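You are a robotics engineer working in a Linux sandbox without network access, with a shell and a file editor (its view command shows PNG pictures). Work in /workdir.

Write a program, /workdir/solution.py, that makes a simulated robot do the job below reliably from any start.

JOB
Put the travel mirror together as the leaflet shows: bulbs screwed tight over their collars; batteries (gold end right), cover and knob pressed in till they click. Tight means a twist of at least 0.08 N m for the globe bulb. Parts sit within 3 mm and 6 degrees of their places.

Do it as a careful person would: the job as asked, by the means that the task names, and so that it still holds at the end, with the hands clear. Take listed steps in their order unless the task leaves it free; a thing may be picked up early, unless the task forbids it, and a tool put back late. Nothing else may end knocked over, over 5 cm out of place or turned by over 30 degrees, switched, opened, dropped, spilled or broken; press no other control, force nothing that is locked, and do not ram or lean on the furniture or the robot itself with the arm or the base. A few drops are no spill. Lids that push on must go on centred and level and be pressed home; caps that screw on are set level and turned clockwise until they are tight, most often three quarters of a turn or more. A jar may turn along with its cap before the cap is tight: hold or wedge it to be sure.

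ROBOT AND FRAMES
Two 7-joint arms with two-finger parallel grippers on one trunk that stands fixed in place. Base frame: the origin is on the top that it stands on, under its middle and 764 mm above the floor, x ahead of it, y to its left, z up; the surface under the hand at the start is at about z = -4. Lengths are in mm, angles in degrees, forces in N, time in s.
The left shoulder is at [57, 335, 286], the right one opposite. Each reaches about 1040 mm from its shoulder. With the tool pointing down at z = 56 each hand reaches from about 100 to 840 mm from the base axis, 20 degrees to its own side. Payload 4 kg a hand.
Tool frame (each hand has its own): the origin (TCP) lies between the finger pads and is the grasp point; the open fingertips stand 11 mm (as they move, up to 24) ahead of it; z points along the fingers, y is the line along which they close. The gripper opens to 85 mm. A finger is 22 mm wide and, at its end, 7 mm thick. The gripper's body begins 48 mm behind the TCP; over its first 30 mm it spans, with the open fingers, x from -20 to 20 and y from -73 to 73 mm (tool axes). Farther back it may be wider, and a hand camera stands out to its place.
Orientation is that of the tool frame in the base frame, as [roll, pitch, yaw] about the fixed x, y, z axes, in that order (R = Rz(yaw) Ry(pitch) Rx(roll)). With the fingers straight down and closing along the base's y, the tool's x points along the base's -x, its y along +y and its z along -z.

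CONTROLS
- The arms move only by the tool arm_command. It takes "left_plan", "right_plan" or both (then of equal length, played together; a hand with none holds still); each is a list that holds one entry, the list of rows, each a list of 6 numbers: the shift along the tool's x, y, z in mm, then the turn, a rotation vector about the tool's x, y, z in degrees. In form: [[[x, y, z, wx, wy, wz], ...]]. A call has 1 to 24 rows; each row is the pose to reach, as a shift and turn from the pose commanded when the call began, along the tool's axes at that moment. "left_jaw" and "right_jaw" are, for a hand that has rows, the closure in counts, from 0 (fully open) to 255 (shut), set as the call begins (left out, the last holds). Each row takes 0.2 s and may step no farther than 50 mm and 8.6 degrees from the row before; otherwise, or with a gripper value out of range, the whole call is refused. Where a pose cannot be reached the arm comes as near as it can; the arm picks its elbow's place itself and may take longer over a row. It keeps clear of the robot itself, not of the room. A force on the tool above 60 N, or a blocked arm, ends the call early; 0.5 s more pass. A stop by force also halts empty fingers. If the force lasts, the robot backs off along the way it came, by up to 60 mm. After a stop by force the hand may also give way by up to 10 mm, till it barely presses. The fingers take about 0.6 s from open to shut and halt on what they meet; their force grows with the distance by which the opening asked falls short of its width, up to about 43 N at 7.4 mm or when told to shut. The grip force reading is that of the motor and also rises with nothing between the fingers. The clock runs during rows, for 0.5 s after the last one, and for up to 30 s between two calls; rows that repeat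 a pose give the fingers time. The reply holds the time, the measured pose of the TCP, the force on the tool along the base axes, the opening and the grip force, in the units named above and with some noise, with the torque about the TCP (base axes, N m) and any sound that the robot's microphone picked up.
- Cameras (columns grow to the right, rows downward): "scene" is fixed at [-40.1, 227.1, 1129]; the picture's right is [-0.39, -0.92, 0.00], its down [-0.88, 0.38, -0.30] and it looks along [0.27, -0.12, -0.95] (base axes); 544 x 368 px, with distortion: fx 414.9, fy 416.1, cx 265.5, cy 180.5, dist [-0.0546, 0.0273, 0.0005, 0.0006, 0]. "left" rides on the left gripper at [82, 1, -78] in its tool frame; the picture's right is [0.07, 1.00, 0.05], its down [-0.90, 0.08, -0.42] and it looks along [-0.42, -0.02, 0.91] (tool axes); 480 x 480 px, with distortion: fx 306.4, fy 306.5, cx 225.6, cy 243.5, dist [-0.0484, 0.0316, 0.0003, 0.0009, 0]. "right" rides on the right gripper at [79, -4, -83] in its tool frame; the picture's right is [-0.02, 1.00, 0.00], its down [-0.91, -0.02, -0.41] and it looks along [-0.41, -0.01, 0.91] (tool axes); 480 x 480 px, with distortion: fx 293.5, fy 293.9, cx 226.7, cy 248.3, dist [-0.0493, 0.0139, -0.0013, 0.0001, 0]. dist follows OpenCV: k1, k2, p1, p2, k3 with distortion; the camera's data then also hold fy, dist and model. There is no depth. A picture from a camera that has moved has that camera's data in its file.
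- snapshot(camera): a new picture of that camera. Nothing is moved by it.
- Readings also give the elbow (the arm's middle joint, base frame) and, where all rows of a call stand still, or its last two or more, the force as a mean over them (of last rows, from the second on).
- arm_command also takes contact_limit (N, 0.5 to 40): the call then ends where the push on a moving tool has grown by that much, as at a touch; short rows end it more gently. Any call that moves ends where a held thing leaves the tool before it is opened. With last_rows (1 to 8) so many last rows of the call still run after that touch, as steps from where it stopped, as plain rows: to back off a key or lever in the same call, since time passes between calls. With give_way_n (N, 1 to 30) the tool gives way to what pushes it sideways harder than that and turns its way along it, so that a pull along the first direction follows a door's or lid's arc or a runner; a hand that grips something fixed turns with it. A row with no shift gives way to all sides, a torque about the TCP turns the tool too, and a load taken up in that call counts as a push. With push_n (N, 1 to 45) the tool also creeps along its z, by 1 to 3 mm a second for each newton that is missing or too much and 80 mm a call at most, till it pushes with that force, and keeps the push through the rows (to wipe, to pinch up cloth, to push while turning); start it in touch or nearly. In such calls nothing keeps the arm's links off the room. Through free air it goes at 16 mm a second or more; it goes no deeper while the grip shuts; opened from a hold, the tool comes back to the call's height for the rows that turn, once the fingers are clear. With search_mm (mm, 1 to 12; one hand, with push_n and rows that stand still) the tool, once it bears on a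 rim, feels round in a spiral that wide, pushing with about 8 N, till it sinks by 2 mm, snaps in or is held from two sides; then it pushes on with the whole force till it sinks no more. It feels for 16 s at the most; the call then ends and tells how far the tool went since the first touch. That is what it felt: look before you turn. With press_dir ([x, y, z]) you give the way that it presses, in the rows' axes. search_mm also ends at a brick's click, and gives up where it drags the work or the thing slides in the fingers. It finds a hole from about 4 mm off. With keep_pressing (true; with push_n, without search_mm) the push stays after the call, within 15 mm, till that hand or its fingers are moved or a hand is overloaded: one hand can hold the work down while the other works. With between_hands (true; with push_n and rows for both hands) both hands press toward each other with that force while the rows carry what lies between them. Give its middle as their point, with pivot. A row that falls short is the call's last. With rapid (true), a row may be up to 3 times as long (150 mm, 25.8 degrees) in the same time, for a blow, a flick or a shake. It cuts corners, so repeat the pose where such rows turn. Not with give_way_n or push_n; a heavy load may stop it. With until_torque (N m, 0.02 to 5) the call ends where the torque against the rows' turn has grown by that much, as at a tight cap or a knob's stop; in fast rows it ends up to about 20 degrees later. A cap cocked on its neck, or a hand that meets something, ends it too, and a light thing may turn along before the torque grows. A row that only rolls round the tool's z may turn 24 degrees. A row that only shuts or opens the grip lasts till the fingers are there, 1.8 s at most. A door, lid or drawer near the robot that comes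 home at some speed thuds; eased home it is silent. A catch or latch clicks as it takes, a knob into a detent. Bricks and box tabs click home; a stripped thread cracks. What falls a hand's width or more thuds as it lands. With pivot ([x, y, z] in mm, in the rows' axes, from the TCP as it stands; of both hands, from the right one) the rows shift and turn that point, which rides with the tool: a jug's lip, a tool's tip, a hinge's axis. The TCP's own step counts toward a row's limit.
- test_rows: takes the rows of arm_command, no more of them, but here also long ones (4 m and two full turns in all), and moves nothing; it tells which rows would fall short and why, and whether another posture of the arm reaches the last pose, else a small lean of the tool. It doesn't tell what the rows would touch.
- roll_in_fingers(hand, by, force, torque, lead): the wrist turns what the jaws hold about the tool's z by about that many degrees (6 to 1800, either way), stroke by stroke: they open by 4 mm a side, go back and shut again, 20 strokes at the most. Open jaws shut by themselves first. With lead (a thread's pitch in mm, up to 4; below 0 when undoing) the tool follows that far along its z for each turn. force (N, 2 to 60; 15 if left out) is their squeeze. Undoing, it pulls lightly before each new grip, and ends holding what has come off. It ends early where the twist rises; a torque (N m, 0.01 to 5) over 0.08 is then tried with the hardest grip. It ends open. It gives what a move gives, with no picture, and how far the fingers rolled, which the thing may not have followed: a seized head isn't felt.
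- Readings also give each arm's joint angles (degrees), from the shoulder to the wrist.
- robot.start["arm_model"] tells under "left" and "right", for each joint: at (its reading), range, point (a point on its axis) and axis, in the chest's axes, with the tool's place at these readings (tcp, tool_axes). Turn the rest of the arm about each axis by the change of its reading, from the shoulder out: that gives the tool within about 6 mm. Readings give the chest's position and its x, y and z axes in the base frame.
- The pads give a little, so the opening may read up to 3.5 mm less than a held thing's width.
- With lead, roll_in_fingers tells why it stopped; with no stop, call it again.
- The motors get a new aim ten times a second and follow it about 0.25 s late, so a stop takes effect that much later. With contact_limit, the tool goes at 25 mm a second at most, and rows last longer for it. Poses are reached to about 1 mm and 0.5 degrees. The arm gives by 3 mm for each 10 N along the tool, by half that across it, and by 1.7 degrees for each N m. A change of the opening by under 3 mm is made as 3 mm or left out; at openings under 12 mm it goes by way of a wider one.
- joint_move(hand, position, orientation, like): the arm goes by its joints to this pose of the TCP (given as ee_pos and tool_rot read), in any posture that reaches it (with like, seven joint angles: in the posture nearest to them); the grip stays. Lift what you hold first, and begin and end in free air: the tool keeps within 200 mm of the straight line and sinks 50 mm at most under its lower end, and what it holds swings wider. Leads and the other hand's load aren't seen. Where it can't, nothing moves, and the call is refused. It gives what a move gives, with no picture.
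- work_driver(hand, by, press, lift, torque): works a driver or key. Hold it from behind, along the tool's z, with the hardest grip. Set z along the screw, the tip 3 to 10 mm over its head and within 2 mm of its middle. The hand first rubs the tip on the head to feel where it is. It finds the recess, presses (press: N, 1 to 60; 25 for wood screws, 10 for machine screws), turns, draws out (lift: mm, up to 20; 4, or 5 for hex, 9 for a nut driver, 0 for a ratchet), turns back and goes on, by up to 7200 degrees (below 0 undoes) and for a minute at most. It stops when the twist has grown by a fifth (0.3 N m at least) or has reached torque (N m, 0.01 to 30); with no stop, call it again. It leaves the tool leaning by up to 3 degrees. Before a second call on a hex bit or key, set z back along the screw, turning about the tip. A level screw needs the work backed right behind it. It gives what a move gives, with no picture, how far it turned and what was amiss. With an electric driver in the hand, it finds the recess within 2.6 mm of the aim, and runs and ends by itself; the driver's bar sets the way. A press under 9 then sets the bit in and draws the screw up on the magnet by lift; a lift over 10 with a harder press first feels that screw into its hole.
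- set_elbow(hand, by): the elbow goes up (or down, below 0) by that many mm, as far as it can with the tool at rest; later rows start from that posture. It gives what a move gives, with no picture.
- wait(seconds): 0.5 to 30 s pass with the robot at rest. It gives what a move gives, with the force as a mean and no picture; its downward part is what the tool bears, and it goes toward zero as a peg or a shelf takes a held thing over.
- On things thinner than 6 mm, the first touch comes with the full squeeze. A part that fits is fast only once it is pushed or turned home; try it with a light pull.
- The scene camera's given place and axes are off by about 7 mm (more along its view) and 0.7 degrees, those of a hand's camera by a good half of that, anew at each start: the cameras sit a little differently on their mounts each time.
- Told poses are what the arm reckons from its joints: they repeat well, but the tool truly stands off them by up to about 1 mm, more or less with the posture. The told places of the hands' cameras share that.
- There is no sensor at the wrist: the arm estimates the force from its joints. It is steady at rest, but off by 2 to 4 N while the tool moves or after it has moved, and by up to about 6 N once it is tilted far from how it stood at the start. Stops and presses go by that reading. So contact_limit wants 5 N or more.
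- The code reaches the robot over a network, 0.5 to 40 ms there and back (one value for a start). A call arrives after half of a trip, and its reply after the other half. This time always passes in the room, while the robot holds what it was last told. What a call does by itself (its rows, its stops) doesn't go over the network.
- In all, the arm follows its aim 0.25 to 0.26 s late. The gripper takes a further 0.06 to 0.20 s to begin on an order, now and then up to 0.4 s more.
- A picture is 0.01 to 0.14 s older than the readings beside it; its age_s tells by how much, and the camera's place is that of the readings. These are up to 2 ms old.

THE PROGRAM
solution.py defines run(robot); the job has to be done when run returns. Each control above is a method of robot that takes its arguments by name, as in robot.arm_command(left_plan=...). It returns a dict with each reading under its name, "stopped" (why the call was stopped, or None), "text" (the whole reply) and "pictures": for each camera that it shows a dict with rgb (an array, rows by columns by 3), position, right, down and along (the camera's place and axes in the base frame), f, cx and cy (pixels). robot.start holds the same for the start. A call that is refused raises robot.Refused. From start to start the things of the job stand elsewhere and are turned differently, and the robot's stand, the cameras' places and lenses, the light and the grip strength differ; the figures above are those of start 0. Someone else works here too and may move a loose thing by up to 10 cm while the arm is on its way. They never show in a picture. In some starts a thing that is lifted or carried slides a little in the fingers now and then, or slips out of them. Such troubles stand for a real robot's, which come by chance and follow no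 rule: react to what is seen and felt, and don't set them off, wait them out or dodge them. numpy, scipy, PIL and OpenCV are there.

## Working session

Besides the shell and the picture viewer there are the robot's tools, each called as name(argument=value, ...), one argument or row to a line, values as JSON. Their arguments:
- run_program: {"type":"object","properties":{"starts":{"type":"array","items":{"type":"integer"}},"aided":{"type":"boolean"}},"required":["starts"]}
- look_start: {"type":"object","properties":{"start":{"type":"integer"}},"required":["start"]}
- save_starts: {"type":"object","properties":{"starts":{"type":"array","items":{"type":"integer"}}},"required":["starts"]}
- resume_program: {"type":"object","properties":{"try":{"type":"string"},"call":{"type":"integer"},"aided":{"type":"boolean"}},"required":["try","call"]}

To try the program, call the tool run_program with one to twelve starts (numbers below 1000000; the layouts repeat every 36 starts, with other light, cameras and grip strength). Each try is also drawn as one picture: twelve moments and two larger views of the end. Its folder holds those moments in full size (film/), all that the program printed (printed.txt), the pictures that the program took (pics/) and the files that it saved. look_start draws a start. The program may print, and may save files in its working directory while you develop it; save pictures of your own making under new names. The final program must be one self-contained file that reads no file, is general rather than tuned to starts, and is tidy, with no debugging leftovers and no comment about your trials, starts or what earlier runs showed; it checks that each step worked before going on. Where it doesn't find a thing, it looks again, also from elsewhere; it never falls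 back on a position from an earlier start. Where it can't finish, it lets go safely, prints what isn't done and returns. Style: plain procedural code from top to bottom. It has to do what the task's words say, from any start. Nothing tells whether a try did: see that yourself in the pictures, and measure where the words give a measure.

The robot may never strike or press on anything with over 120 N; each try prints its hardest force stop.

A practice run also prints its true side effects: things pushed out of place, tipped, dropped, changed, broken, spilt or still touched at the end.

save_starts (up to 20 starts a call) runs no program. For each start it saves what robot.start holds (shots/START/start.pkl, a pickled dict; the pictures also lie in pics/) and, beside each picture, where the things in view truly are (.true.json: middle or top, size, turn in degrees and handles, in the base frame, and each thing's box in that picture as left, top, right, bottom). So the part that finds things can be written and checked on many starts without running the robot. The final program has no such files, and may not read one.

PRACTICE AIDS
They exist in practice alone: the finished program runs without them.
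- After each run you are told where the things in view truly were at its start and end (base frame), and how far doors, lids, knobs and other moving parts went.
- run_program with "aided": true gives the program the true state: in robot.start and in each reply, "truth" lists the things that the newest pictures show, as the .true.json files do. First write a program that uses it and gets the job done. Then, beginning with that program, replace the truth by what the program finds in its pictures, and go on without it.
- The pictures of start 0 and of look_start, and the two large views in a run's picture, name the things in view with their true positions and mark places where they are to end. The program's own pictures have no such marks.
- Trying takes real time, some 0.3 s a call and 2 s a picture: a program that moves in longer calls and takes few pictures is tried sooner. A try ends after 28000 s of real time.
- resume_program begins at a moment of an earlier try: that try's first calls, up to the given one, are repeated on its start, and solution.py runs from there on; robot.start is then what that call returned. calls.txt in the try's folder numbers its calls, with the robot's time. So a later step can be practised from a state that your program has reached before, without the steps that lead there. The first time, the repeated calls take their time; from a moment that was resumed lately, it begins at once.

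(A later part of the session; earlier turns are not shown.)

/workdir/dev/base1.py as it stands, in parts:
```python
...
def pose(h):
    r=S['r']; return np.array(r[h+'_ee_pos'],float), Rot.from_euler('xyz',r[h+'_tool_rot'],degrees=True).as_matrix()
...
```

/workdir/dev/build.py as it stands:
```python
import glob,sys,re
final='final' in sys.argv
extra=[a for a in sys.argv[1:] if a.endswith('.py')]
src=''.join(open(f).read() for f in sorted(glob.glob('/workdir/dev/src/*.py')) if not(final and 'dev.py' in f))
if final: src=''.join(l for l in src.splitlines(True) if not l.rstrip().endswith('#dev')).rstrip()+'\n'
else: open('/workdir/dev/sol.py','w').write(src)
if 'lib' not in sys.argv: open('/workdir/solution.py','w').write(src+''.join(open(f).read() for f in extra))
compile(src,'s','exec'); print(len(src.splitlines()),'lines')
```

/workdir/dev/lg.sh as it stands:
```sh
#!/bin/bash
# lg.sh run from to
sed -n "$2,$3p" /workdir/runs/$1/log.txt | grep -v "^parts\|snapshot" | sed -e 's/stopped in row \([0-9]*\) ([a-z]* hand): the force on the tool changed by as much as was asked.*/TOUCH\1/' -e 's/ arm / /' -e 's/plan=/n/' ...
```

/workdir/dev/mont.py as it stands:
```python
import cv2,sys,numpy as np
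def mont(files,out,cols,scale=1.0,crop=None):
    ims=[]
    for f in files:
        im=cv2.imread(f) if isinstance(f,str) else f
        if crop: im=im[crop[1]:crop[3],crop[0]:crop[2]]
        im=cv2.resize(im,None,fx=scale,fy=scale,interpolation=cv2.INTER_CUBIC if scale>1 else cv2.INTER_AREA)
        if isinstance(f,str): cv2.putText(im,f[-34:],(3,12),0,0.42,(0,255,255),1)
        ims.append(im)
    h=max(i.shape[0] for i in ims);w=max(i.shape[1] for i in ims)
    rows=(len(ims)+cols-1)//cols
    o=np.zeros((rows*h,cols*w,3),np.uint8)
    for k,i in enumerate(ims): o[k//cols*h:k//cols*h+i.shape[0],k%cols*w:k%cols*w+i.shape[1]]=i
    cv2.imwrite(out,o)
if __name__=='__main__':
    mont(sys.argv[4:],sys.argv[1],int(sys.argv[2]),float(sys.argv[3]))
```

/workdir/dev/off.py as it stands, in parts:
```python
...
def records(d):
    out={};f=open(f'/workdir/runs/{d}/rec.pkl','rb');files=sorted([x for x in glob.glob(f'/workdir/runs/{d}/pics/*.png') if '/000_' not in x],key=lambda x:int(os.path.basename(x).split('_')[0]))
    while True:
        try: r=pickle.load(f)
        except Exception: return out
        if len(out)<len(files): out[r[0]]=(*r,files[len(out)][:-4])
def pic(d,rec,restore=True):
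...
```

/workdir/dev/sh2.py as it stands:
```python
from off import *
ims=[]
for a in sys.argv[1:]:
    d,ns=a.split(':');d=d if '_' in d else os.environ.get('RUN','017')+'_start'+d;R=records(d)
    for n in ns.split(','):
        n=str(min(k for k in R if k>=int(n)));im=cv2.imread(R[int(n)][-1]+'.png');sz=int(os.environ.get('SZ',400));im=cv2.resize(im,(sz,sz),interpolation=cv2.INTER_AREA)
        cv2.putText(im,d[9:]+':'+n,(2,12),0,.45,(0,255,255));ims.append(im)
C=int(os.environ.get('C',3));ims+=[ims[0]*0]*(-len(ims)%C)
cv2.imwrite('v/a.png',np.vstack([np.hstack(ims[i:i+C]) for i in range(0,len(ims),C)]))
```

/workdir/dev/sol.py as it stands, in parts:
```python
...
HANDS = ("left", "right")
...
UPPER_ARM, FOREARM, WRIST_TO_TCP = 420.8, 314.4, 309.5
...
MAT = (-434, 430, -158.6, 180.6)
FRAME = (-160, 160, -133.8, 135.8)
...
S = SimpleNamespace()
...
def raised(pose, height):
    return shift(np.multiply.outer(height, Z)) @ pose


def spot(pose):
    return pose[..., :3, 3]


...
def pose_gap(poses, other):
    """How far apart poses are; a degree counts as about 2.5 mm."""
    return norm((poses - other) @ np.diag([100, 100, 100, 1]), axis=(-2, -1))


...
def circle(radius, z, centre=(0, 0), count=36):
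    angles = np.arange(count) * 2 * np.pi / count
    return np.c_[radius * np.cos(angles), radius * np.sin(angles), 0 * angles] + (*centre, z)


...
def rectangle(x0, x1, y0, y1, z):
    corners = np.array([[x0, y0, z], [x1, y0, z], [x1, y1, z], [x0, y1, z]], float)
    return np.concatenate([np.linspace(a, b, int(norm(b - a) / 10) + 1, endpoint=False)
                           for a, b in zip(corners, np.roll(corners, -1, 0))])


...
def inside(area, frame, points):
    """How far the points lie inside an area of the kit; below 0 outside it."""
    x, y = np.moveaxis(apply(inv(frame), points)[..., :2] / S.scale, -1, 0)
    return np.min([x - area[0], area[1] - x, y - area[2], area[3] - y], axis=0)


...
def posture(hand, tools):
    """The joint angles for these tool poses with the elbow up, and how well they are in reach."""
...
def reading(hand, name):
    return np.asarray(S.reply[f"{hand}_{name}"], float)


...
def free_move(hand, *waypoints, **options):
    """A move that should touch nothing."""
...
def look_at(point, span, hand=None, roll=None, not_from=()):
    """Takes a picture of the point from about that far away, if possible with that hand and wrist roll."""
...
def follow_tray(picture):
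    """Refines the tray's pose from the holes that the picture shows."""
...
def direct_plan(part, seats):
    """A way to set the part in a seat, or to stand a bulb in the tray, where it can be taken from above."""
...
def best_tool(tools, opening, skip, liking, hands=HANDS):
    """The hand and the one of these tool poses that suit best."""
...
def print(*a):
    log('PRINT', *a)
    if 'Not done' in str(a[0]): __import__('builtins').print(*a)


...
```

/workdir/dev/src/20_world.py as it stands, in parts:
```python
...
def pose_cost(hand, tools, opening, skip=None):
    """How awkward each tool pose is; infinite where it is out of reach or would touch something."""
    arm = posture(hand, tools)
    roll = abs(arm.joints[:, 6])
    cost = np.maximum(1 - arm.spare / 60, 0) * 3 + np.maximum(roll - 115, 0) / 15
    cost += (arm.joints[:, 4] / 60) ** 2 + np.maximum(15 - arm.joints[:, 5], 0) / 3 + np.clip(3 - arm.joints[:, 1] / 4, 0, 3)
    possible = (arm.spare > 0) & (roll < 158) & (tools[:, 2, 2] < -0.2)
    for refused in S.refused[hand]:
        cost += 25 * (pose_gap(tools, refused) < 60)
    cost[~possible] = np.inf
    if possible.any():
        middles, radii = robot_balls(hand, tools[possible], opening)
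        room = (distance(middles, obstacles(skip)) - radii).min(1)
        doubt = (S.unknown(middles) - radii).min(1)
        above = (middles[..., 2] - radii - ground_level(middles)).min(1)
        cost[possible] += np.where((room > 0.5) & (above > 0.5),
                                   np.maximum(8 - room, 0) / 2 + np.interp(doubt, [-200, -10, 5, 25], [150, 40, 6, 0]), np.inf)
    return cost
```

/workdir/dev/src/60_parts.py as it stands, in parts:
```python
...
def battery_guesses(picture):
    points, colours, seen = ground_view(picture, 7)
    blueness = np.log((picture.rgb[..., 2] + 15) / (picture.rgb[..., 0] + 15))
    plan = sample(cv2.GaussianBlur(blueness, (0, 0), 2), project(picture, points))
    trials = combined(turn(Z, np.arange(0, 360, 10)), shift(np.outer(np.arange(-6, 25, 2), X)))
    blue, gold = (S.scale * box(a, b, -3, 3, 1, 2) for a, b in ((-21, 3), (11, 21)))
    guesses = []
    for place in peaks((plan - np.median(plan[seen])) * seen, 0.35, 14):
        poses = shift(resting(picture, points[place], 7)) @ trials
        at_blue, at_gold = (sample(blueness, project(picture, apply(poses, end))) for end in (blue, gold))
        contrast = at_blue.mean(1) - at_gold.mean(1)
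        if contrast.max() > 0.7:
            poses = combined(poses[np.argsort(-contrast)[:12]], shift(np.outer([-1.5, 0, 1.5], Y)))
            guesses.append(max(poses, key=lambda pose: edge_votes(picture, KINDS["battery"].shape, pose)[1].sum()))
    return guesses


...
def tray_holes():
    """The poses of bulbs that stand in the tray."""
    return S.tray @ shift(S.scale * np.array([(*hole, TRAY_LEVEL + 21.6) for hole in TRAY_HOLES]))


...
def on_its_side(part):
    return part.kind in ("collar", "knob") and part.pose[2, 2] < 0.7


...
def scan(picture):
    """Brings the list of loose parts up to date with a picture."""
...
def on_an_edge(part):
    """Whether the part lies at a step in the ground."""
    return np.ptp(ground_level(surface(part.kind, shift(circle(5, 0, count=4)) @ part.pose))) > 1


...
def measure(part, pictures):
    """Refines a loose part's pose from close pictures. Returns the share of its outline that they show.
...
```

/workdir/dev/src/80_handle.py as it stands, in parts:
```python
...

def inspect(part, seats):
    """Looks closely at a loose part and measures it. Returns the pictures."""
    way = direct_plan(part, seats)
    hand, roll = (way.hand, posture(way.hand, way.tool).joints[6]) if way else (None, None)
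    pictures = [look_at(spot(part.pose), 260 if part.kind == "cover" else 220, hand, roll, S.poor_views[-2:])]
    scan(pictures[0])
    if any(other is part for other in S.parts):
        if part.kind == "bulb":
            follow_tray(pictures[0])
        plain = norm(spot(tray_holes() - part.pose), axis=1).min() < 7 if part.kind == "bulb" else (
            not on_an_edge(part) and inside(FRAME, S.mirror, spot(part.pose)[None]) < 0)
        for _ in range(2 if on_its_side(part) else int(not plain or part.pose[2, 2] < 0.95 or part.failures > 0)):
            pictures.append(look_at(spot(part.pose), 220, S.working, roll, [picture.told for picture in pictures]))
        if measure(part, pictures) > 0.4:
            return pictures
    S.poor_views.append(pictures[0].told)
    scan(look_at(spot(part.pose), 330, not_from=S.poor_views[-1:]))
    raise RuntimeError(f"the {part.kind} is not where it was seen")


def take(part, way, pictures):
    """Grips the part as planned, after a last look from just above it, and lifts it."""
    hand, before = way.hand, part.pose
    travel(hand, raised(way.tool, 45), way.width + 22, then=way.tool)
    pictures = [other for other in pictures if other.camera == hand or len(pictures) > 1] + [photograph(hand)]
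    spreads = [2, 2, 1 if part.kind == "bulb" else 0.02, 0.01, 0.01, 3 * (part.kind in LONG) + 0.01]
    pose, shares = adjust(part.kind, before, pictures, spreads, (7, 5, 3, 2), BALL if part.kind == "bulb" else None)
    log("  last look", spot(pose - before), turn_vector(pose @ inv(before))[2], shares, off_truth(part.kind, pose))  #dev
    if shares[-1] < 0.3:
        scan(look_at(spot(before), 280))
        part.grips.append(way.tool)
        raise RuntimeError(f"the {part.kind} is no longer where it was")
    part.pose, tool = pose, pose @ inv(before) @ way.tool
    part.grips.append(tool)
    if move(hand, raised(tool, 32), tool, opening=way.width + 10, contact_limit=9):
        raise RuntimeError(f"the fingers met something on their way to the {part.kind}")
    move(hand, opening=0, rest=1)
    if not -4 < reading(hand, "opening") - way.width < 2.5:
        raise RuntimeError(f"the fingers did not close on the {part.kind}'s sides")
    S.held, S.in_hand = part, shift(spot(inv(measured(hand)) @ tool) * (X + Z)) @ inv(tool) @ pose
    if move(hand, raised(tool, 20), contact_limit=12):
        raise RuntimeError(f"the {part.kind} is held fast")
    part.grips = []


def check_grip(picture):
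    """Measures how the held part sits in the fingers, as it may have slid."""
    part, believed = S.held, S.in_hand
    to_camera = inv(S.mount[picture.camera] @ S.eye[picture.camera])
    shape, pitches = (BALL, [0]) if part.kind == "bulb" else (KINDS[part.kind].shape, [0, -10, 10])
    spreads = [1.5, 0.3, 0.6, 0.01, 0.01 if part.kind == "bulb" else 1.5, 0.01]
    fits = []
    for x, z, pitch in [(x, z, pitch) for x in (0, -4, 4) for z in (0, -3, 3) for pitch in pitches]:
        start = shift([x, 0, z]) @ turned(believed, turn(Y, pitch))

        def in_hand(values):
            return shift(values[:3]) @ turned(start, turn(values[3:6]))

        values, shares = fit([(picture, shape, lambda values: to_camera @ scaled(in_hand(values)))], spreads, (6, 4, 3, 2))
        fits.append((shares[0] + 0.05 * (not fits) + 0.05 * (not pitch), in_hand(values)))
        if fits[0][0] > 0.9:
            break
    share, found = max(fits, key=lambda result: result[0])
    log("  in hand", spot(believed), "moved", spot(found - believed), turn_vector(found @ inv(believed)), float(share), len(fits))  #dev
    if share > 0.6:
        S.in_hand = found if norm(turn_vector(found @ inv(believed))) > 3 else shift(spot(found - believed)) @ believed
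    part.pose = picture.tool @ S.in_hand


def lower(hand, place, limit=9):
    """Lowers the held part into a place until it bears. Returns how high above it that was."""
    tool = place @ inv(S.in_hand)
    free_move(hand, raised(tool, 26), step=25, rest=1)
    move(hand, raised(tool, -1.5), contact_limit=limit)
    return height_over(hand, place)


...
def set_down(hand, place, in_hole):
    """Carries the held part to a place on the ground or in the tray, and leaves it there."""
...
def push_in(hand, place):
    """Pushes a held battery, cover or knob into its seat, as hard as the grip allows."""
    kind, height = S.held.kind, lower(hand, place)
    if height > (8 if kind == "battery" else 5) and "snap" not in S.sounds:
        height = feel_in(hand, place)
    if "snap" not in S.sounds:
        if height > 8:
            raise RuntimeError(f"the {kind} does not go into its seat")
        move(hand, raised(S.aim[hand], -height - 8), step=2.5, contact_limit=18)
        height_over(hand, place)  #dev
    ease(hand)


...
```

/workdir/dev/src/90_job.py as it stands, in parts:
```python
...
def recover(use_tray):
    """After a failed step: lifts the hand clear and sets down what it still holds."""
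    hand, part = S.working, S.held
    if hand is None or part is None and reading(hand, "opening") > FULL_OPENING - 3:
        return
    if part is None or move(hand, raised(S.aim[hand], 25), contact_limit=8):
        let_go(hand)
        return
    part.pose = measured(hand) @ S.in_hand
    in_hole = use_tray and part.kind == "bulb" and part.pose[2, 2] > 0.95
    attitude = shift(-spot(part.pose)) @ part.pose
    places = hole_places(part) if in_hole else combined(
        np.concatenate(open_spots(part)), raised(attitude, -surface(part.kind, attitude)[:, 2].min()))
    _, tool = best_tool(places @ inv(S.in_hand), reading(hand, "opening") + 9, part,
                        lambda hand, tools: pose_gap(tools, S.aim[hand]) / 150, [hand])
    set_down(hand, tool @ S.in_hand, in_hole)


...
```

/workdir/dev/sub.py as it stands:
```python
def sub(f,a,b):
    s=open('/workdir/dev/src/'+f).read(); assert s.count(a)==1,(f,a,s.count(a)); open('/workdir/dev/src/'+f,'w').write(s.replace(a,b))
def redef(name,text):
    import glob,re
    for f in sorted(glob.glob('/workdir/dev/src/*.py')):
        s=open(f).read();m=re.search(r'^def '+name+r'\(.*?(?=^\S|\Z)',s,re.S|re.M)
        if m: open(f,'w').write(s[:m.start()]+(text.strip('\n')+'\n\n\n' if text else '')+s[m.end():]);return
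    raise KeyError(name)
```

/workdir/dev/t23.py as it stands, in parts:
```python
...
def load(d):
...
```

View /workdir/v/a.png

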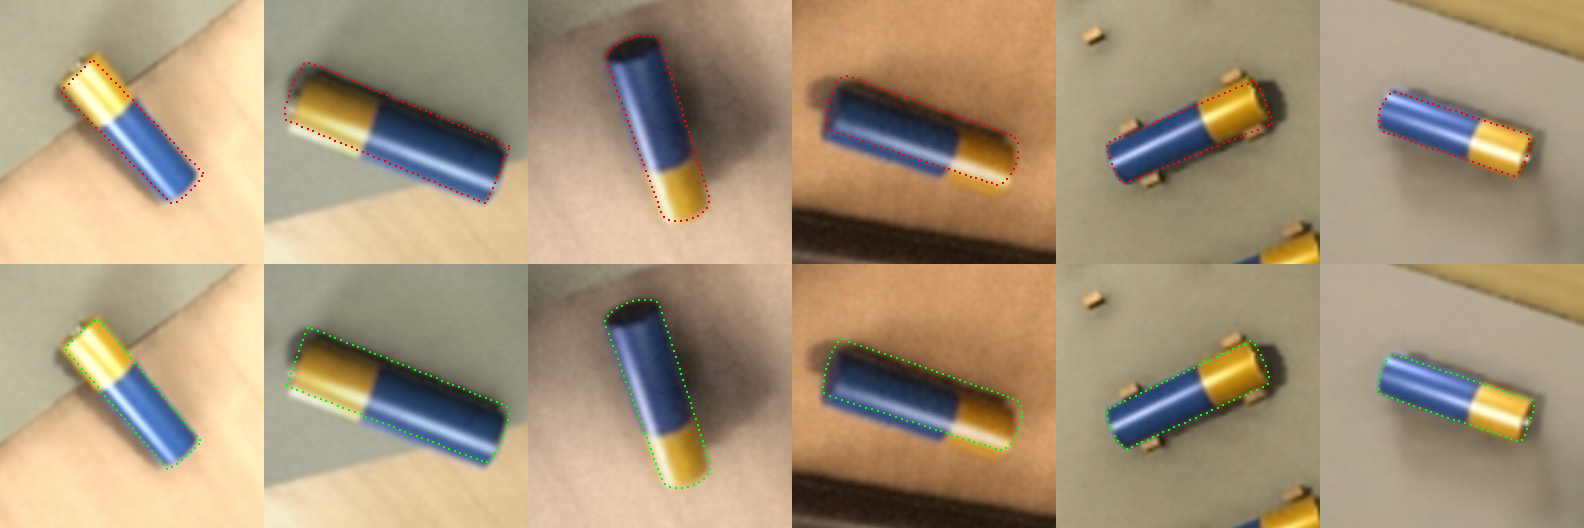

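```bash
cd /workdir/dev; export OMP_NUM_THREADS=1; python3 - <<'E'
from sub import *
redef('inspect','''def inspect(part, seats):
    """Looks closely at a loose part and measures it, in doubt from more sides. Returns the pictures."""
    way = direct_plan(part, seats)
    hand, roll = (way.hand, posture(way.hand, way.tool).joints[6]) if way else (None, None)
    pictures = [look_at(spot(part.pose), 260 if part.kind == "cover" else 220, hand, roll, S.poor_views[-2:])]
    scan(pictures[0])
    if any(other is part for other in S.parts):
        if part.kind == "bulb":
            follow_tray(pictures[0])
            plain = norm(spot(tray_holes() - part.pose), axis=1).min() < 7
        else:
            plain = not on_an_edge(part) and inside(FRAME, S.mirror, spot(part.pose)[None]) < 0
        if plain and part.pose[2, 2] > 0.95 and not part.failures and measure(part, pictures) > 0.8:
            return pictures
        for _ in range(1 + on_its_side(part)):
            pictures.append(look_at(spot(part.pose), 220, S.working, roll, [picture.told for picture in pictures]))
        if measure(part, pictures) > 0.4:
            return pictures
    S.poor_views.append(pictures[0].told)
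    scan(look_at(spot(part.pose), 330, not_from=S.poor_views[-1:]))
    raise RuntimeError(f"the {part.kind} is not where it was seen")
''')
sub('80_handle.py','    if shares[-1] < 0.3:\n','    if shares[-1] < (0.3 if part.failures else 0.45):\n')
sub('60_parts.py','''        contrast = at_blue.mean(1) - at_gold.mean(1)
''','''        contrast = (at_blue.mean(1) - at_gold.mean(1)) * (at_blue.mean(1) > 0)
''')
sub('80_handle.py','''        fits.append((shares[0] + 0.05 * (not fits) + 0.05 * (not pitch), in_hand(values)))
''','''        nearer = abs(norm(spot(to_camera @ in_hand(values))) - norm(spot(to_camera @ believed)))  # hardly seen
        fits.append((shares[0] + 0.05 * (not fits) + 0.05 * (not pitch) - 0.025 * nearer, in_hand(values)))
''')
sub('80_handle.py','''    tool = place @ inv(S.in_hand)
    free_move(hand, raised(tool, 26), step=25, rest=1)
''','''    tool = place @ inv(S.in_hand)
    if posture(hand, tool).spare < -10:
        raise RuntimeError(f"the {S.held.kind} sits askew in the fingers")
    free_move(hand, raised(tool, 26), step=25, rest=1)
''')
sub('80_handle.py','''    if height > (8 if kind == "battery" else 5) and "snap" not in S.sounds:''','''    if height > {"battery": 8, "knob": 5, "cover": 2.8}[kind] and "snap" not in S.sounds:''')
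sub('90_job.py','''    _, tool = best_tool(places @ inv(S.in_hand), reading(hand, "opening") + 9, part,
                        lambda hand, tools: pose_gap(tools, S.aim[hand]) / 150, [hand])
    set_down(hand, tool @ S.in_hand, in_hole)
''','''    _, above = best_tool(raised(places @ inv(S.in_hand), 6), reading(hand, "opening") + 9, part,
                         lambda hand, tools: pose_gap(tools, S.aim[hand]) / 150, [hand])
    set_down(hand, raised(above @ S.in_hand, -6), in_hole)
''')
E
cd ..; python3 dev/build.py lib; F='grep -v ^#.*n24\|^#.*n1.p'; dev/lg.sh 021_start12 270 312 260 | $F
```

```text
1978 lines
===== cover [191.49 398.66 10.6 ] -> [ -28. -106. 9.7]
#225 t346 r n17,jaw=0 p [294.6, 346.8, 130.5] F [ 2 -2 0] Tz -0.22 op 85.0/0 j [ 48 78 -25 22 -25 88 137]
direction 66.00 67.09 1.02
free fit -1.66 0.52 [1.] flat [0.96]
measured cover [191.34 397.87 10.99] 0.00 [0.96]
plan cover seat right cost 10.70 lean 12.00 w 27.66 [201.31 131.23 32.95]
#227 test right hand would fall short: row 15, 16 (row 15: the would meet the other arm; short by 11.0 mm and 8.0 degrees; another posture of the arm reaches the last pose)
#228 test right hand would fall short: row 15, 16 (row 15: the would meet the other arm; short by 12.0 mm and 9.0 degrees; another posture of the arm reaches the last pose)
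#229 test right hand would fall short: row 15, 16 (row 15: the would meet the other arm; short by 23.0 mm and 6.0 degrees; another posture of the arm reaches the last pose)
#230 test right hand would fall short: row 14, 15, 16, 17, 18, 19, 20, 21, 22, 23 (row 14: joint 7 at its end (1 is at the shoulder); short by 1.0 mm and 5.0 degrees; another posture of the reaches the last pose)
#231 test right hand would fall short: row 9, 10, 11, 12, 13, 14, 15, 16, 17, 18, 19, 20 (row 9: joint 7 at its end (1 is at the shoulder); short by 1.0 mm and 6.0 degrees; another posture of the reaches the last pose)
#232 test right hand would fall short: row 9, 10, 11, 12, 13, 14, 15, 16, 17, 18, 19, 20 (row 9: joint 7 at its end (1 is at the shoulder); short by 3.0 mm and 21.0 degrees; another posture of the reaches the last pose)
PRINT Trouble: the right cannot get there
===== cover [191.34 397.87 10.99] -> [ -28. -106. 9.7]
#234 t350 r n4,jaw=0 p [294.6, 345.7, 130.6] F [ 2 -2 0] Tz -0.19 op 85.0/0 j [ 48 78 -25 23 -25 88 137]
#237 t352 r n4,jaw=0 p [299.8, 339.9, 143.5] F [2 0 0] Tz -0.09 op 85.0/0 j [ 47 77 -25 23 -25 89 136]
free fit -1.70 1.01 [1. 1.] flat [0.96 0.96]
measured cover [191.26 397.83 10.99] 0.00 [0.96 0.96]
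plan cover seat right cost 11.10 lean 0.00 w 27.66 [201.31 131.23 32.95]
#239 test right hand would fall short: row 15, 16, 17 (row 15: the would meet the other arm; short by 10.0 mm and 10.0 degrees; another posture of the arm reaches the last pose)
#240 test right hand would fall short: row 15, 16, 17 (row 15: the would meet the other arm; short by 23.0 mm and 8.0 degrees; another posture of the arm reaches the last pose)
#241 test right hand would fall short: row 15, 16, 17 (row 15: the would meet the other arm; short by 13.0 mm and 10.0 degrees; another posture of the arm reaches the last pose)
#242 test right hand would fall short: row 14, 15, 16, 17, 18, 19, 20, 21, 22, 23 (row 14: joint 7 at its end (1 is at the shoulder); short by 1.0 mm and 5.0 degrees; another posture of the reaches the last pose)
#243 test right hand would fall short: row 15, 16, 17, 18, 19, 20, 21, 22, 23 (row 15: joint 7 at its end (1 is at the shoulder); short by 4.0 mm and 87.0 degrees; another posture of the reaches the last pose)
#244 test right hand would fall short: row 9, 10, 11, 12, 13, 14, 15, 16, 17, 18, 19, 20 (row 9: joint 7 at its end (1 is at the shoulder); short by 1.0 mm and 12.0 degrees; another posture of the reaches the last pose)
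PRINT Trouble: the right cannot get there
===== cover [191.26 397.83 10.99] -> [ -28. -106. 9.7]
#251 t371 l n16,jaw=0 p [226.1, 401.3, 180.7] F [1 3 3] Tz 0.19 op 85.0/0 j [ 32 13 48 129 2 63 13]
direction 90.00 84.00 1.01
#254 t377 l n15,jaw=0 p [186.1, 410.6, 145.8] F [0 0 2] Tz 0.15 op 85.0/0 j [ 2 20 69 138 -25 61 -6]
free fit -0.28 0.29 [1. 1.] flat [1. 1.]
```

```bash
cd /workdir; for a in "17 345" "42 382" "61 185" "61 439"; do set -- $a; sed -n "$(($2-9)),$2p" runs/021_start$1/log.txt | grep "^plan\|^  measured\|test" | head -3 | sed -E 's/ +/ /g' | cut -c1-200; done; grep -h "would meet" runs/021*/log.txt | sed -E 's/.*\(row [0-9]+: ([^;]*);.*/\1/' | sort | uniq -c
```

```text
plan collar seat left cost 10.19 lean 6.00 w 32.30 [317.55 2.26 36.8 ]
#262 test left hand would fall short: row 16, 17, 18 (row 16: the arm would meet the other arm; short by 12.0 mm and 1.0 degrees; another posture of the arm reaches the last pose)
#263 test left hand would fall short: row 16, 17, 18 (row 16: the arm would meet the other arm; short by 12.0 mm and 1.0 degrees; another posture of the arm reaches the last pose)
plan collar seat left cost 10.53 lean 12.00 w 31.93 [327.44 -78.75 28.52]
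#286 test left hand would fall short: row 6, 7 (row 6: the arm would meet the other arm; short by 276.0 mm and 0.0 degrees; another posture of the arm reaches the last pose)
#287 test left hand would fall short: row 8, 9 (row 8: the arm would meet the other arm; short by 276.0 mm and 0.0 degrees; another posture of the arm reaches the last pose)
plan battery spot left cost 16.82 lean 40.00 w 13.67 [382.32 256.75 9.97]
#156 test left hand would fall short: row 9, 10, 11 (row 9: the arm would meet the robot's body; short by 9.0 mm and 9.0 degrees; no clear posture reaches the last pose from here; it does with the too
#157 test left hand would fall short: row 9, 10, 11 (row 9: the arm would meet the robot's body; short by 9.0 mm and 9.0 degrees; no clear posture reaches the last pose from here; it does with the too
plan collar seat right cost 6.82 lean 6.00 w 33.20 [339.83 76.27 32.48]
#340 test right hand would fall short: row 7 (row 7: the arm would meet the other arm; short by 5.0 mm and 1.0 degrees; another posture of the arm reaches the last pose)
#341 test right hand would fall short: row 10 (row 10: the arm would meet the other arm; short by 7.0 mm and 0.0 degrees; another posture of the arm reaches the last pose)
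     16 the arm would meet the other arm
      5 the arm would meet the robot's body
```

```bash
cd /workdir; export OMP_NUM_THREADS=1; cat > dev/t60.py <<'E'
from off import *
def gap(h,tool):
    a=posture(h,tool);o=S.shoulder['left' if h=='right' else 'right']
    f=np.linspace(a.elbow,a.wrist,21);t=np.linspace(a.wrist,spot(tool),21)
    return int(norm(f-o,axis=1).min()),norm(f-o,axis=1).argmin()/20,int(norm(t-o,axis=1).min()),int(norm(t-o,axis=1).argmin()*WRIST_TO_TCP/20)
allr=[]
for f in sorted(glob.glob('/workdir/runs/021*')):
    d=f.split('/')[-1];R=records(d);p=pic(d,R[max(R)])
    for h in HANDS:
        for t in S.refused[h]: print(d,'refused',h,spot(t).round(),gap(h,t),gap(h,raised(t,45)))
    for n,r in R.items():
        if r[1] in HANDS: allr.append(gap(r[1],r[2]['aim'][r[1]]))
print(sorted(allr)[:8]);print(sorted(allr,key=lambda g:g[2])[:8])
E
python3 dev/t60.py | sed 's/np.float64//g'
```

```text
021_start12 refused right [190. 429.  30.] (137, (0.85), 139, 46) (158, (0.85), 142, 77)
021_start12 refused right [192. 363.  28.] (139, (0.85), 136, 46) (162, (0.85), 136, 92)
021_start17 refused left [ 222. -388.   35.] (166, (0.85), 164, 61) (187, (0.85), 165, 92)
021_start42 refused left [  81. -236.   20.] (151, (1.0), 138, 61) (168, (1.0), 130, 108)
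021_start61 refused left [128. 261.  32.] (681, (1.0), 641, 232) (681, (1.0), 628, 263)
021_start61 refused right [178. 367.  21.] (151, (0.85), 147, 61) (170, (0.85), 143, 108)
[(156, (1.0), 156, 0), (157, (0.75), 179, 0), (159, (1.0), 128, 92), (164, (1.0), 163, 15), (166, (0.95), 135, 92), (166, (1.0), 141, 92), (167, (0.8), 143, 108), (167, (0.95), 168, 0)]
[(159, (1.0), 128, 92), (170, (1.0), 130, 108), (166, (0.95), 135, 92), (179, (1.0), 137, 108), (172, (1.0), 139, 108), (180, (1.0), 139, 108), (166, (1.0), 141, 92), (167, (0.8), 143, 108)]
```

```bash
cd /workdir/dev; python3 - <<'E'
from sub import *
sub('20_world.py','''    cost += (arm.joints[:, 4] / 60) ** 2 + np.maximum(15 - arm.joints[:, 5], 0) / 3 + np.clip(3 - arm.joints[:, 1] / 4, 0, 3)
''','''    cost += (arm.joints[:, 4] / 60) ** 2 + np.maximum(15 - arm.joints[:, 5], 0) / 3
    cost += np.clip(3 - arm.joints[:, 1] / 4, 0, 3)
    from_other_shoulder = 0.9 * arm.wrist + 0.1 * arm.elbow - S.shoulder[hand] * [1, -1, 1]
    cost += np.interp(norm(from_other_shoulder, axis=1), [140, 190], [14, 0])
''')
E
cd ..; sed -n '543,704p' runs/021_start42/log.txt | grep "=====\|^plan\|measured\|Trouble\|over place" | sed -E 's/ +/ /g' | cut -c1-130; export OMP_NUM_THREADS=1; grep -o "^#[0-9]* " runs/021_start42/log.txt | tail -1;  sed -n '543,546p;596,598p;629,631p;659,674p' runs/021_start42/log.txt | grep -o "^#[0-9]* " | tr '\n' ' '
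```

```text
===== bulb [325.47 217.41 20.27] -> [-126. -37. 37.2]
measured bulb [324.05 216.73 17.98] 90.00 [0.84 0.89] TRUE err [ 0.3 0.7 -0. ] tilt 90
plan bulb spot left cost 23.72 lean 0.00 w 42.40 [ 405.02 -218.01 19.3 ]
over place [ 0.11 -0.56 -0.87]
===== bulb [398. 205.64 19.07] -> [-126. 31. 37.2]
measured bulb [397.46 205.17 18.8 ] 66.00 [0.92 0.82] TRUE err [-1.2 0.6 0.7] tilt 67
plan bulb spot left cost 18.35 lean 0.00 w 42.55 [ 321.98 -185.71 19.3 ]
over place [ 0.69 -0.79 4.01]
===== bulb [497.23 225.16 11.43] -> [-126. 99. 37.2]
measured bulb [496.78 225.07 13.84] 165.00 [1. 0.9] TRUE err [-0. 0.7 0.1] tilt 166
plan bulb spot right cost 19.84 lean 52.00 w 37.57 [ 427.62 -331.97 19.2 ]
over place [-0.79 0.07 -0.52]
===== bulb [ 426.83 -331.9 18.69] -> [-126. 99. 37.2]
measured bulb [ 424.64 -332.77 19.31] 124.00 [0.81 0.87] TRUE err [-0.6 2.2 1.5] tilt 119
plan bulb spot left cost 13.68 lean 30.00 w 37.57 [ 427.62 -331.97 19.3 ]
over place [0.33 0.05 0.9 ]
===== bulb [ 427.95 -331.92 20.2 ] -> [-126. 99. 37.2]
PRINT Trouble: the bulb is not where it was seen
===== bulb [ 405.13 -218.57 18.43] -> [-126. 99. 37.2]
measured bulb [ 405.31 -218.35 18.99] 66.00 [0.82 0.88] TRUE err [ 0. -0.5 0.9] tilt 67
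plan bulb tray right cost 7.45 lean 30.00 w 37.57 [363.62 338.63 37.3 ]
over place [-0. 0.27 -0.04]
===== bulb [364.25 338.31 37.25] -> [-126. 99. 37.2]
#977 
#404  #405  #444  #445  #470  #472  #495  #496  #497  #498  #500  #501  #502  #504  #505  #506  
```

```bash
cd /workdir; export OMP_NUM_THREADS=1; RUN=021 C=4 SZ=380 python3 dev/sh2.py 42:406,446,473,497,502,506,560,970
```

```text
(no output)
```

View /workdir/v/a.png

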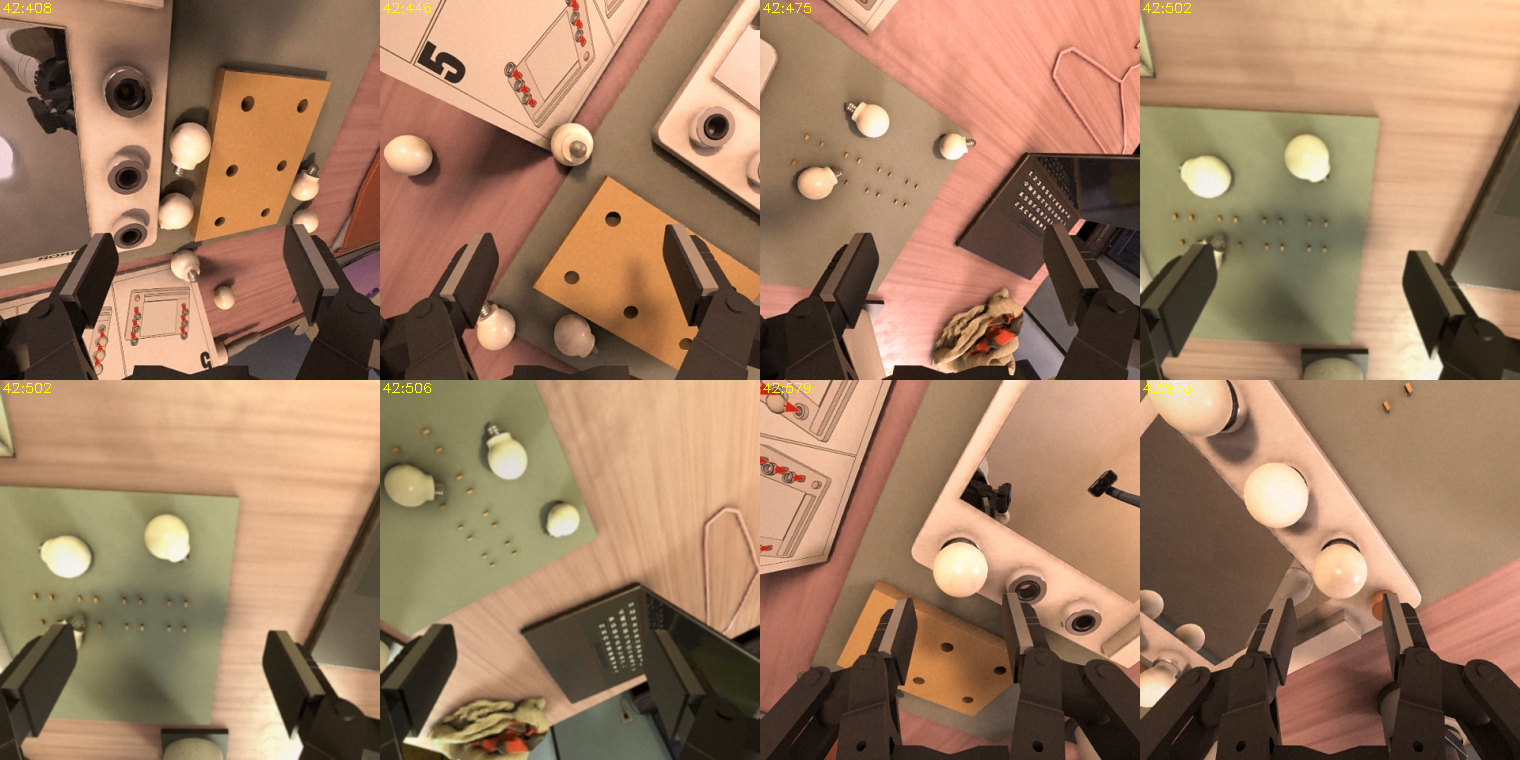

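```bash
cd /workdir; cat dev/t23.py; ls shots | tr '\n' ' '; ls shots/45 shots/45/pics; python3 - <<'E'
import pickle
f=open('/workdir/runs/021_start42/rec.pkl','rb');T=[]
while True:
    try: r=pickle.load(f)
    except Exception: break
    if r[0]>940: print(r[0],[[int(x) for x in t['centre']] for t in r[3] if t['name']=='globe bulb'])
E
```

```text
from off import *
def true_pose(part,T):
    t=nearest(T,part.kind,part.pose)
    if norm(centre(part.kind,part.pose)-t['centre'])>15: return False
    if part.kind=='bulb':
        a=part.pose[:3,2];d=spot(part.pose)-t['centre']
        yaw=atan2(d[1],d[0]) if acos(a[2])>125 or acos(a[2])<50 else atan2(a[1],a[0])
        P=turn(Z,yaw)@turn(Y,t['tilt']);part.pose=shift(t['centre'])@P@shift(8*S.scale*Z)
    elif part.kind=='collar': part.pose=shift(t['centre'])@(shift(-spot(part.pose))@part.pose if t['tilt']>5 else np.eye(4))
    else: part.pose=shift(t['centre'])@turn(Z,atan2(part.pose[1,0],part.pose[0,0]))
    return True
def load(d):
    if d.startswith('01') and d[:3] in('013','014'):
        st,T=pickle.load(open(f'/workdir/dev/st/{d}.pkl','rb'))
    else:
        f=min(glob.glob(f'/workdir/runs/{d}/st_*.pkl'),key=lambda f:int(f.split('_')[-1][:-4]));st=pickle.load(open(f,'rb'));n=int(f.split('_')[-1][:-4])
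        T=[t for k,r in records(d).items() if k<=n for t in r[3] or []]
    vars(S).update(st);S.refused={h:[] for h in HANDS}
    for part in loose():
        part.proud=0;part.done=False;part.grips=[];part.failures=0
        if not true_pose(part,T) and len(loose(part.kind))>len(KINDS[part.kind].seats): forget(part)
    return T
def chain(part,seats):
    s=''
    for _ in range(4):
        w=direct_plan(part,seats) or plan_to_open_spot(part,seats)
        if not w: return s+'NONE'+str(spot(part.pose).round()),None
        s+='%s%s%d'%('' if w.seat else 'tr' if w.in_hole else 'sp',w.hand[0].upper(),acos(-w.tool[2,2]))+('(c%d)'%w.cost if w.cost>14 else '');S.working=w.hand
        WAYS.append((part.kind,w));part.pose=w.place
        if w.seat: return s,w.seat
        s+='>'
    return s,None
WAYS=[]
ALL=SURVEYS+[os.path.basename(d) for d in sorted(glob.glob('/workdir/runs/017*'))]
if __name__=='__main__':
  for d in (ALL[int(sys.argv[1])::2] if len(sys.argv[1])==1 else sys.argv[1:]):
    load(d);o=[d[9:]]
    for kind in KINDS:
        o.append('| %s'%(kind[:3]))
        while loose(kind) and free_seats(kind):
            t0=time.time();part,seats=next_part(kind,free_seats(kind))
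            s,seat=chain(part,seats)
            part.seat=seat or seats[0];set_mirror(S.mirror)
            o.append(s+('[%ds]'%(time.time()-t0) if time.time()-t0>6 else ''))
    print(*o,flush=True)
0 1 10 11 12 13 14 15 16 17 18 19 2 20 21 22 23 24 25 26 27 28 29 3 30 31 32 33 34 35 36 37 4 45 5 6 61 7 72 8 9 97 shots/45:
pics
start.pkl

shots/45/pics:
000_left.json
000_left.png
000_left.true.json
000_right.json
000_right.png
000_right.true.json
000_scene.json
000_scene.png
000_scene.true.json
942 [[274, 161, 48], [338, 158, 48], [390, -81, 48], [263, -75, 103], [402, 155, 48], [326, -78, 48]]
952 [[274, 161, 48], [338, 158, 48], [390, -81, 48], [262, -75, 54], [402, 155, 48], [326, -78, 48]]
973 [[274, 162, 48], [338, 158, 48], [390, -81, 48], [262, -75, 48], [402, 155, 48], [326, -78, 48]]
```

save_starts(
  starts=[100,101,102,103,104,105,106,107,108,109,110,111,112,113,114,115,116,117,118,119],
)

```text
shots/100: start.pkl, pics/000_scene.true.json, pics/000_right.true.json, pics/000_left.true.json
shots/101: start.pkl, pics/000_scene.true.json, pics/000_right.true.json, pics/000_left.true.json
shots/102: start.pkl, pics/000_scene.true.json, pics/000_right.true.json, pics/000_left.true.json
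shots/103: start.pkl, pics/000_scene.true.json, pics/000_right.true.json, pics/000_left.true.json
shots/104: start.pkl, pics/000_scene.true.json, pics/000_right.true.json, pics/000_left.true.json
shots/105: start.pkl, pics/000_scene.true.json, pics/000_right.true.json, pics/000_left.true.json
shots/106: start.pkl, pics/000_scene.true.json, pics/000_right.true.json, pics/000_left.true.json
shots/107: start.pkl, pics/000_scene.true.json, pics/000_right.true.json, pics/000_left.true.json
shots/108: start.pkl, pics/000_scene.true.json, pics/000_right.true.json, pics/000_left.true.json
shots/109: start.pkl, pics/000_scene.true.json, pics/000_right.true.json, pics/000_left.true.json
shots/110: start.pkl, pics/000_scene.true.json, pics/000_right.true.json, pics/000_left.true.json
shots/111: start.pkl, pics/000_scene.true.json, pics/000_right.true.json, pics/000_left.true.json
shots/112: start.pkl, pics/000_scene.true.json, pics/000_right.true.json, pics/000_left.true.json
shots/113: start.pkl, pics/000_scene.true.json, pics/000_right.true.json, pics/000_left.true.json
shots/114: start.pkl, pics/000_scene.true.json, pics/000_right.true.json, pics/000_left.true.json
shots/115: start.pkl, pics/000_scene.true.json, pics/000_right.true.json, pics/000_left.true.json
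shots/116: start.pkl, pics/000_scene.true.json, pics/000_right.true.json, pics/000_left.true.json
shots/117: start.pkl, pics/000_scene.true.json, pics/000_right.true.json, pics/000_left.true.json
shots/118: start.pkl, pics/000_scene.true.json, pics/000_right.true.json, pics/000_left.true.json
shots/119: start.pkl, pics/000_scene.true.json, pics/000_right.true.json, pics/000_left.true.json
```

save_starts(
  starts=[120,121,122,123,124,125,126,127,128,129,130,131,132,133,134,135,136,137,138,139],
)

```text
shots/120: start.pkl, pics/000_scene.true.json, pics/000_right.true.json, pics/000_left.true.json
shots/121: start.pkl, pics/000_scene.true.json, pics/000_right.true.json, pics/000_left.true.json
shots/122: start.pkl, pics/000_scene.true.json, pics/000_right.true.json, pics/000_left.true.json
shots/123: start.pkl, pics/000_scene.true.json, pics/000_right.true.json, pics/000_left.true.json
shots/124: start.pkl, pics/000_scene.true.json, pics/000_right.true.json, pics/000_left.true.json
shots/125: start.pkl, pics/000_scene.true.json, pics/000_right.true.json, pics/000_left.true.json
shots/126: start.pkl, pics/000_scene.true.json, pics/000_right.true.json, pics/000_left.true.json
shots/127: start.pkl, pics/000_scene.true.json, pics/000_right.true.json, pics/000_left.true.json
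shots/128: start.pkl, pics/000_scene.true.json, pics/000_right.true.json, pics/000_left.true.json
shots/129: start.pkl, pics/000_scene.true.json, pics/000_right.true.json, pics/000_left.true.json
shots/130: start.pkl, pics/000_scene.true.json, pics/000_right.true.json, pics/000_left.true.json
shots/131: start.pkl, pics/000_scene.true.json, pics/000_right.true.json, pics/000_left.true.json
shots/132: start.pkl, pics/000_scene.true.json, pics/000_right.true.json, pics/000_left.true.json
shots/133: start.pkl, pics/000_scene.true.json, pics/000_right.true.json, pics/000_left.true.json
shots/134: start.pkl, pics/000_scene.true.json, pics/000_right.true.json, pics/000_left.true.json
shots/135: start.pkl, pics/000_scene.true.json, pics/000_right.true.json, pics/000_left.true.json
shots/136: start.pkl, pics/000_scene.true.json, pics/000_right.true.json, pics/000_left.true.json
shots/137: start.pkl, pics/000_scene.true.json, pics/000_right.true.json, pics/000_left.true.json
shots/138: start.pkl, pics/000_scene.true.json, pics/000_right.true.json, pics/000_left.true.json
shots/139: start.pkl, pics/000_scene.true.json, pics/000_right.true.json, pics/000_left.true.json
```

save_starts(
  starts=[140,141,142,143,144,145,146,147,148,149,150,151,152,153,154,155,156,157,158,159],
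)

```text
shots/140: start.pkl, pics/000_scene.true.json, pics/000_right.true.json, pics/000_left.true.json
shots/141: start.pkl, pics/000_scene.true.json, pics/000_right.true.json, pics/000_left.true.json
shots/142: start.pkl, pics/000_scene.true.json, pics/000_right.true.json, pics/000_left.true.json
shots/143: start.pkl, pics/000_scene.true.json, pics/000_right.true.json, pics/000_left.true.json
shots/144: start.pkl, pics/000_scene.true.json, pics/000_right.true.json, pics/000_left.true.json
shots/145: start.pkl, pics/000_scene.true.json, pics/000_right.true.json, pics/000_left.true.json
shots/146: start.pkl, pics/000_scene.true.json, pics/000_right.true.json, pics/000_left.true.json
shots/147: start.pkl, pics/000_scene.true.json, pics/000_right.true.json, pics/000_left.true.json
shots/148: start.pkl, pics/000_scene.true.json, pics/000_right.true.json, pics/000_left.true.json
shots/149: start.pkl, pics/000_scene.true.json, pics/000_right.true.json, pics/000_left.true.json
shots/150: start.pkl, pics/000_scene.true.json, pics/000_right.true.json, pics/000_left.true.json
shots/151: start.pkl, pics/000_scene.true.json, pics/000_right.true.json, pics/000_left.true.json
shots/152: start.pkl, pics/000_scene.true.json, pics/000_right.true.json, pics/000_left.true.json
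shots/153: start.pkl, pics/000_scene.true.json, pics/000_right.true.json, pics/000_left.true.json
shots/154: start.pkl, pics/000_scene.true.json, pics/000_right.true.json, pics/000_left.true.json
shots/155: start.pkl, pics/000_scene.true.json, pics/000_right.true.json, pics/000_left.true.json
shots/156: start.pkl, pics/000_scene.true.json, pics/000_right.true.json, pics/000_left.true.json
shots/157: start.pkl, pics/000_scene.true.json, pics/000_right.true.json, pics/000_left.true.json
shots/158: start.pkl, pics/000_scene.true.json, pics/000_right.true.json, pics/000_left.true.json
shots/159: start.pkl, pics/000_scene.true.json, pics/000_right.true.json, pics/000_left.true.json
```

```bash
cd /workdir; cat > dev/t61.py <<'E'
import json,glob,numpy as np,cv2,collections
im=np.full((1000,1400,3),255,np.uint8)
def px(x,y): return int(700+x*1.2),int(520-y*1.2)
def rect(x0,x1,y0,y1): cv2.rectangle(im,px(x0,y0),px(x1,y1),(150,150,150),1)
import sys;sys.path.insert(0,'dev');import sol
rect(*sol.MAT);rect(*sol.TRAY);rect(*sol.FRAME);rect(-218,218,200,400)
col={'globe bulb':(0,0,255),'battery':(255,0,0),'chrome collar':(0,150,0),'dimmer knob':(0,120,200),'battery cover':(0,0,0)}
for s in sorted(map(int,[d.split('/')[-1] for d in glob.glob('shots/*')])):
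    T=[]
    for f in glob.glob(f'shots/{s}/pics/*.true.json'):
        j=json.load(open(f));j=j if isinstance(j,list) else j.get('things',j)
        for t in j:
            if 'centre' in t and not any(t['name']==u['name'] and t['centre']==u['centre'] for u in T): T.append(t)
    m=[t for t in T if 'mirror' in t['name']]
    if not m: print(s,'no mirror',end='; ');continue
    m=m[0];sc=max(m['size'])/(sol.FRAME[1]-sol.FRAME[0]);a=np.radians(m['yaw']);R=np.array([[np.cos(a),np.sin(a)],[-np.sin(a),np.cos(a)]])
    for t in T:
        if t['name'] in col:
            x,y=R@(np.array(t['centre'][:2])-m['centre'][:2])/sc
            cv2.circle(im,px(x,y),3,col[t['name']],-1)
            if not(sol.MAT[0]<x<sol.MAT[1] and sol.MAT[2]<y<sol.MAT[3]) and t['name']!='battery cover': cv2.putText(im,str(s),px(x+4,y-3),0,.35,col[t['name']])
            if t['name'] not in('battery','globe bulb') and t['tilt']>8: print(s,t['name'],'tilt',t['tilt'],end='; ')
cv2.imwrite('v/a.png',im)
E
python3 dev/t61.py
```

```text
1 chrome collar tilt 27; 6 chrome collar tilt 22; 10 chrome collar tilt 19; 33 chrome collar tilt 26; 35 chrome collar tilt 18; 37 chrome collar tilt 27; 105 chrome collar tilt 26; 107 chrome collar tilt 18; 109 chrome collar tilt 27; 114 chrome collar tilt 22; 118 chrome collar tilt 19; 141 chrome collar tilt 26; 143 chrome collar tilt 18; 145 chrome collar tilt 27; 150 chrome collar tilt 22; 154 chrome collar tilt 19; 
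```

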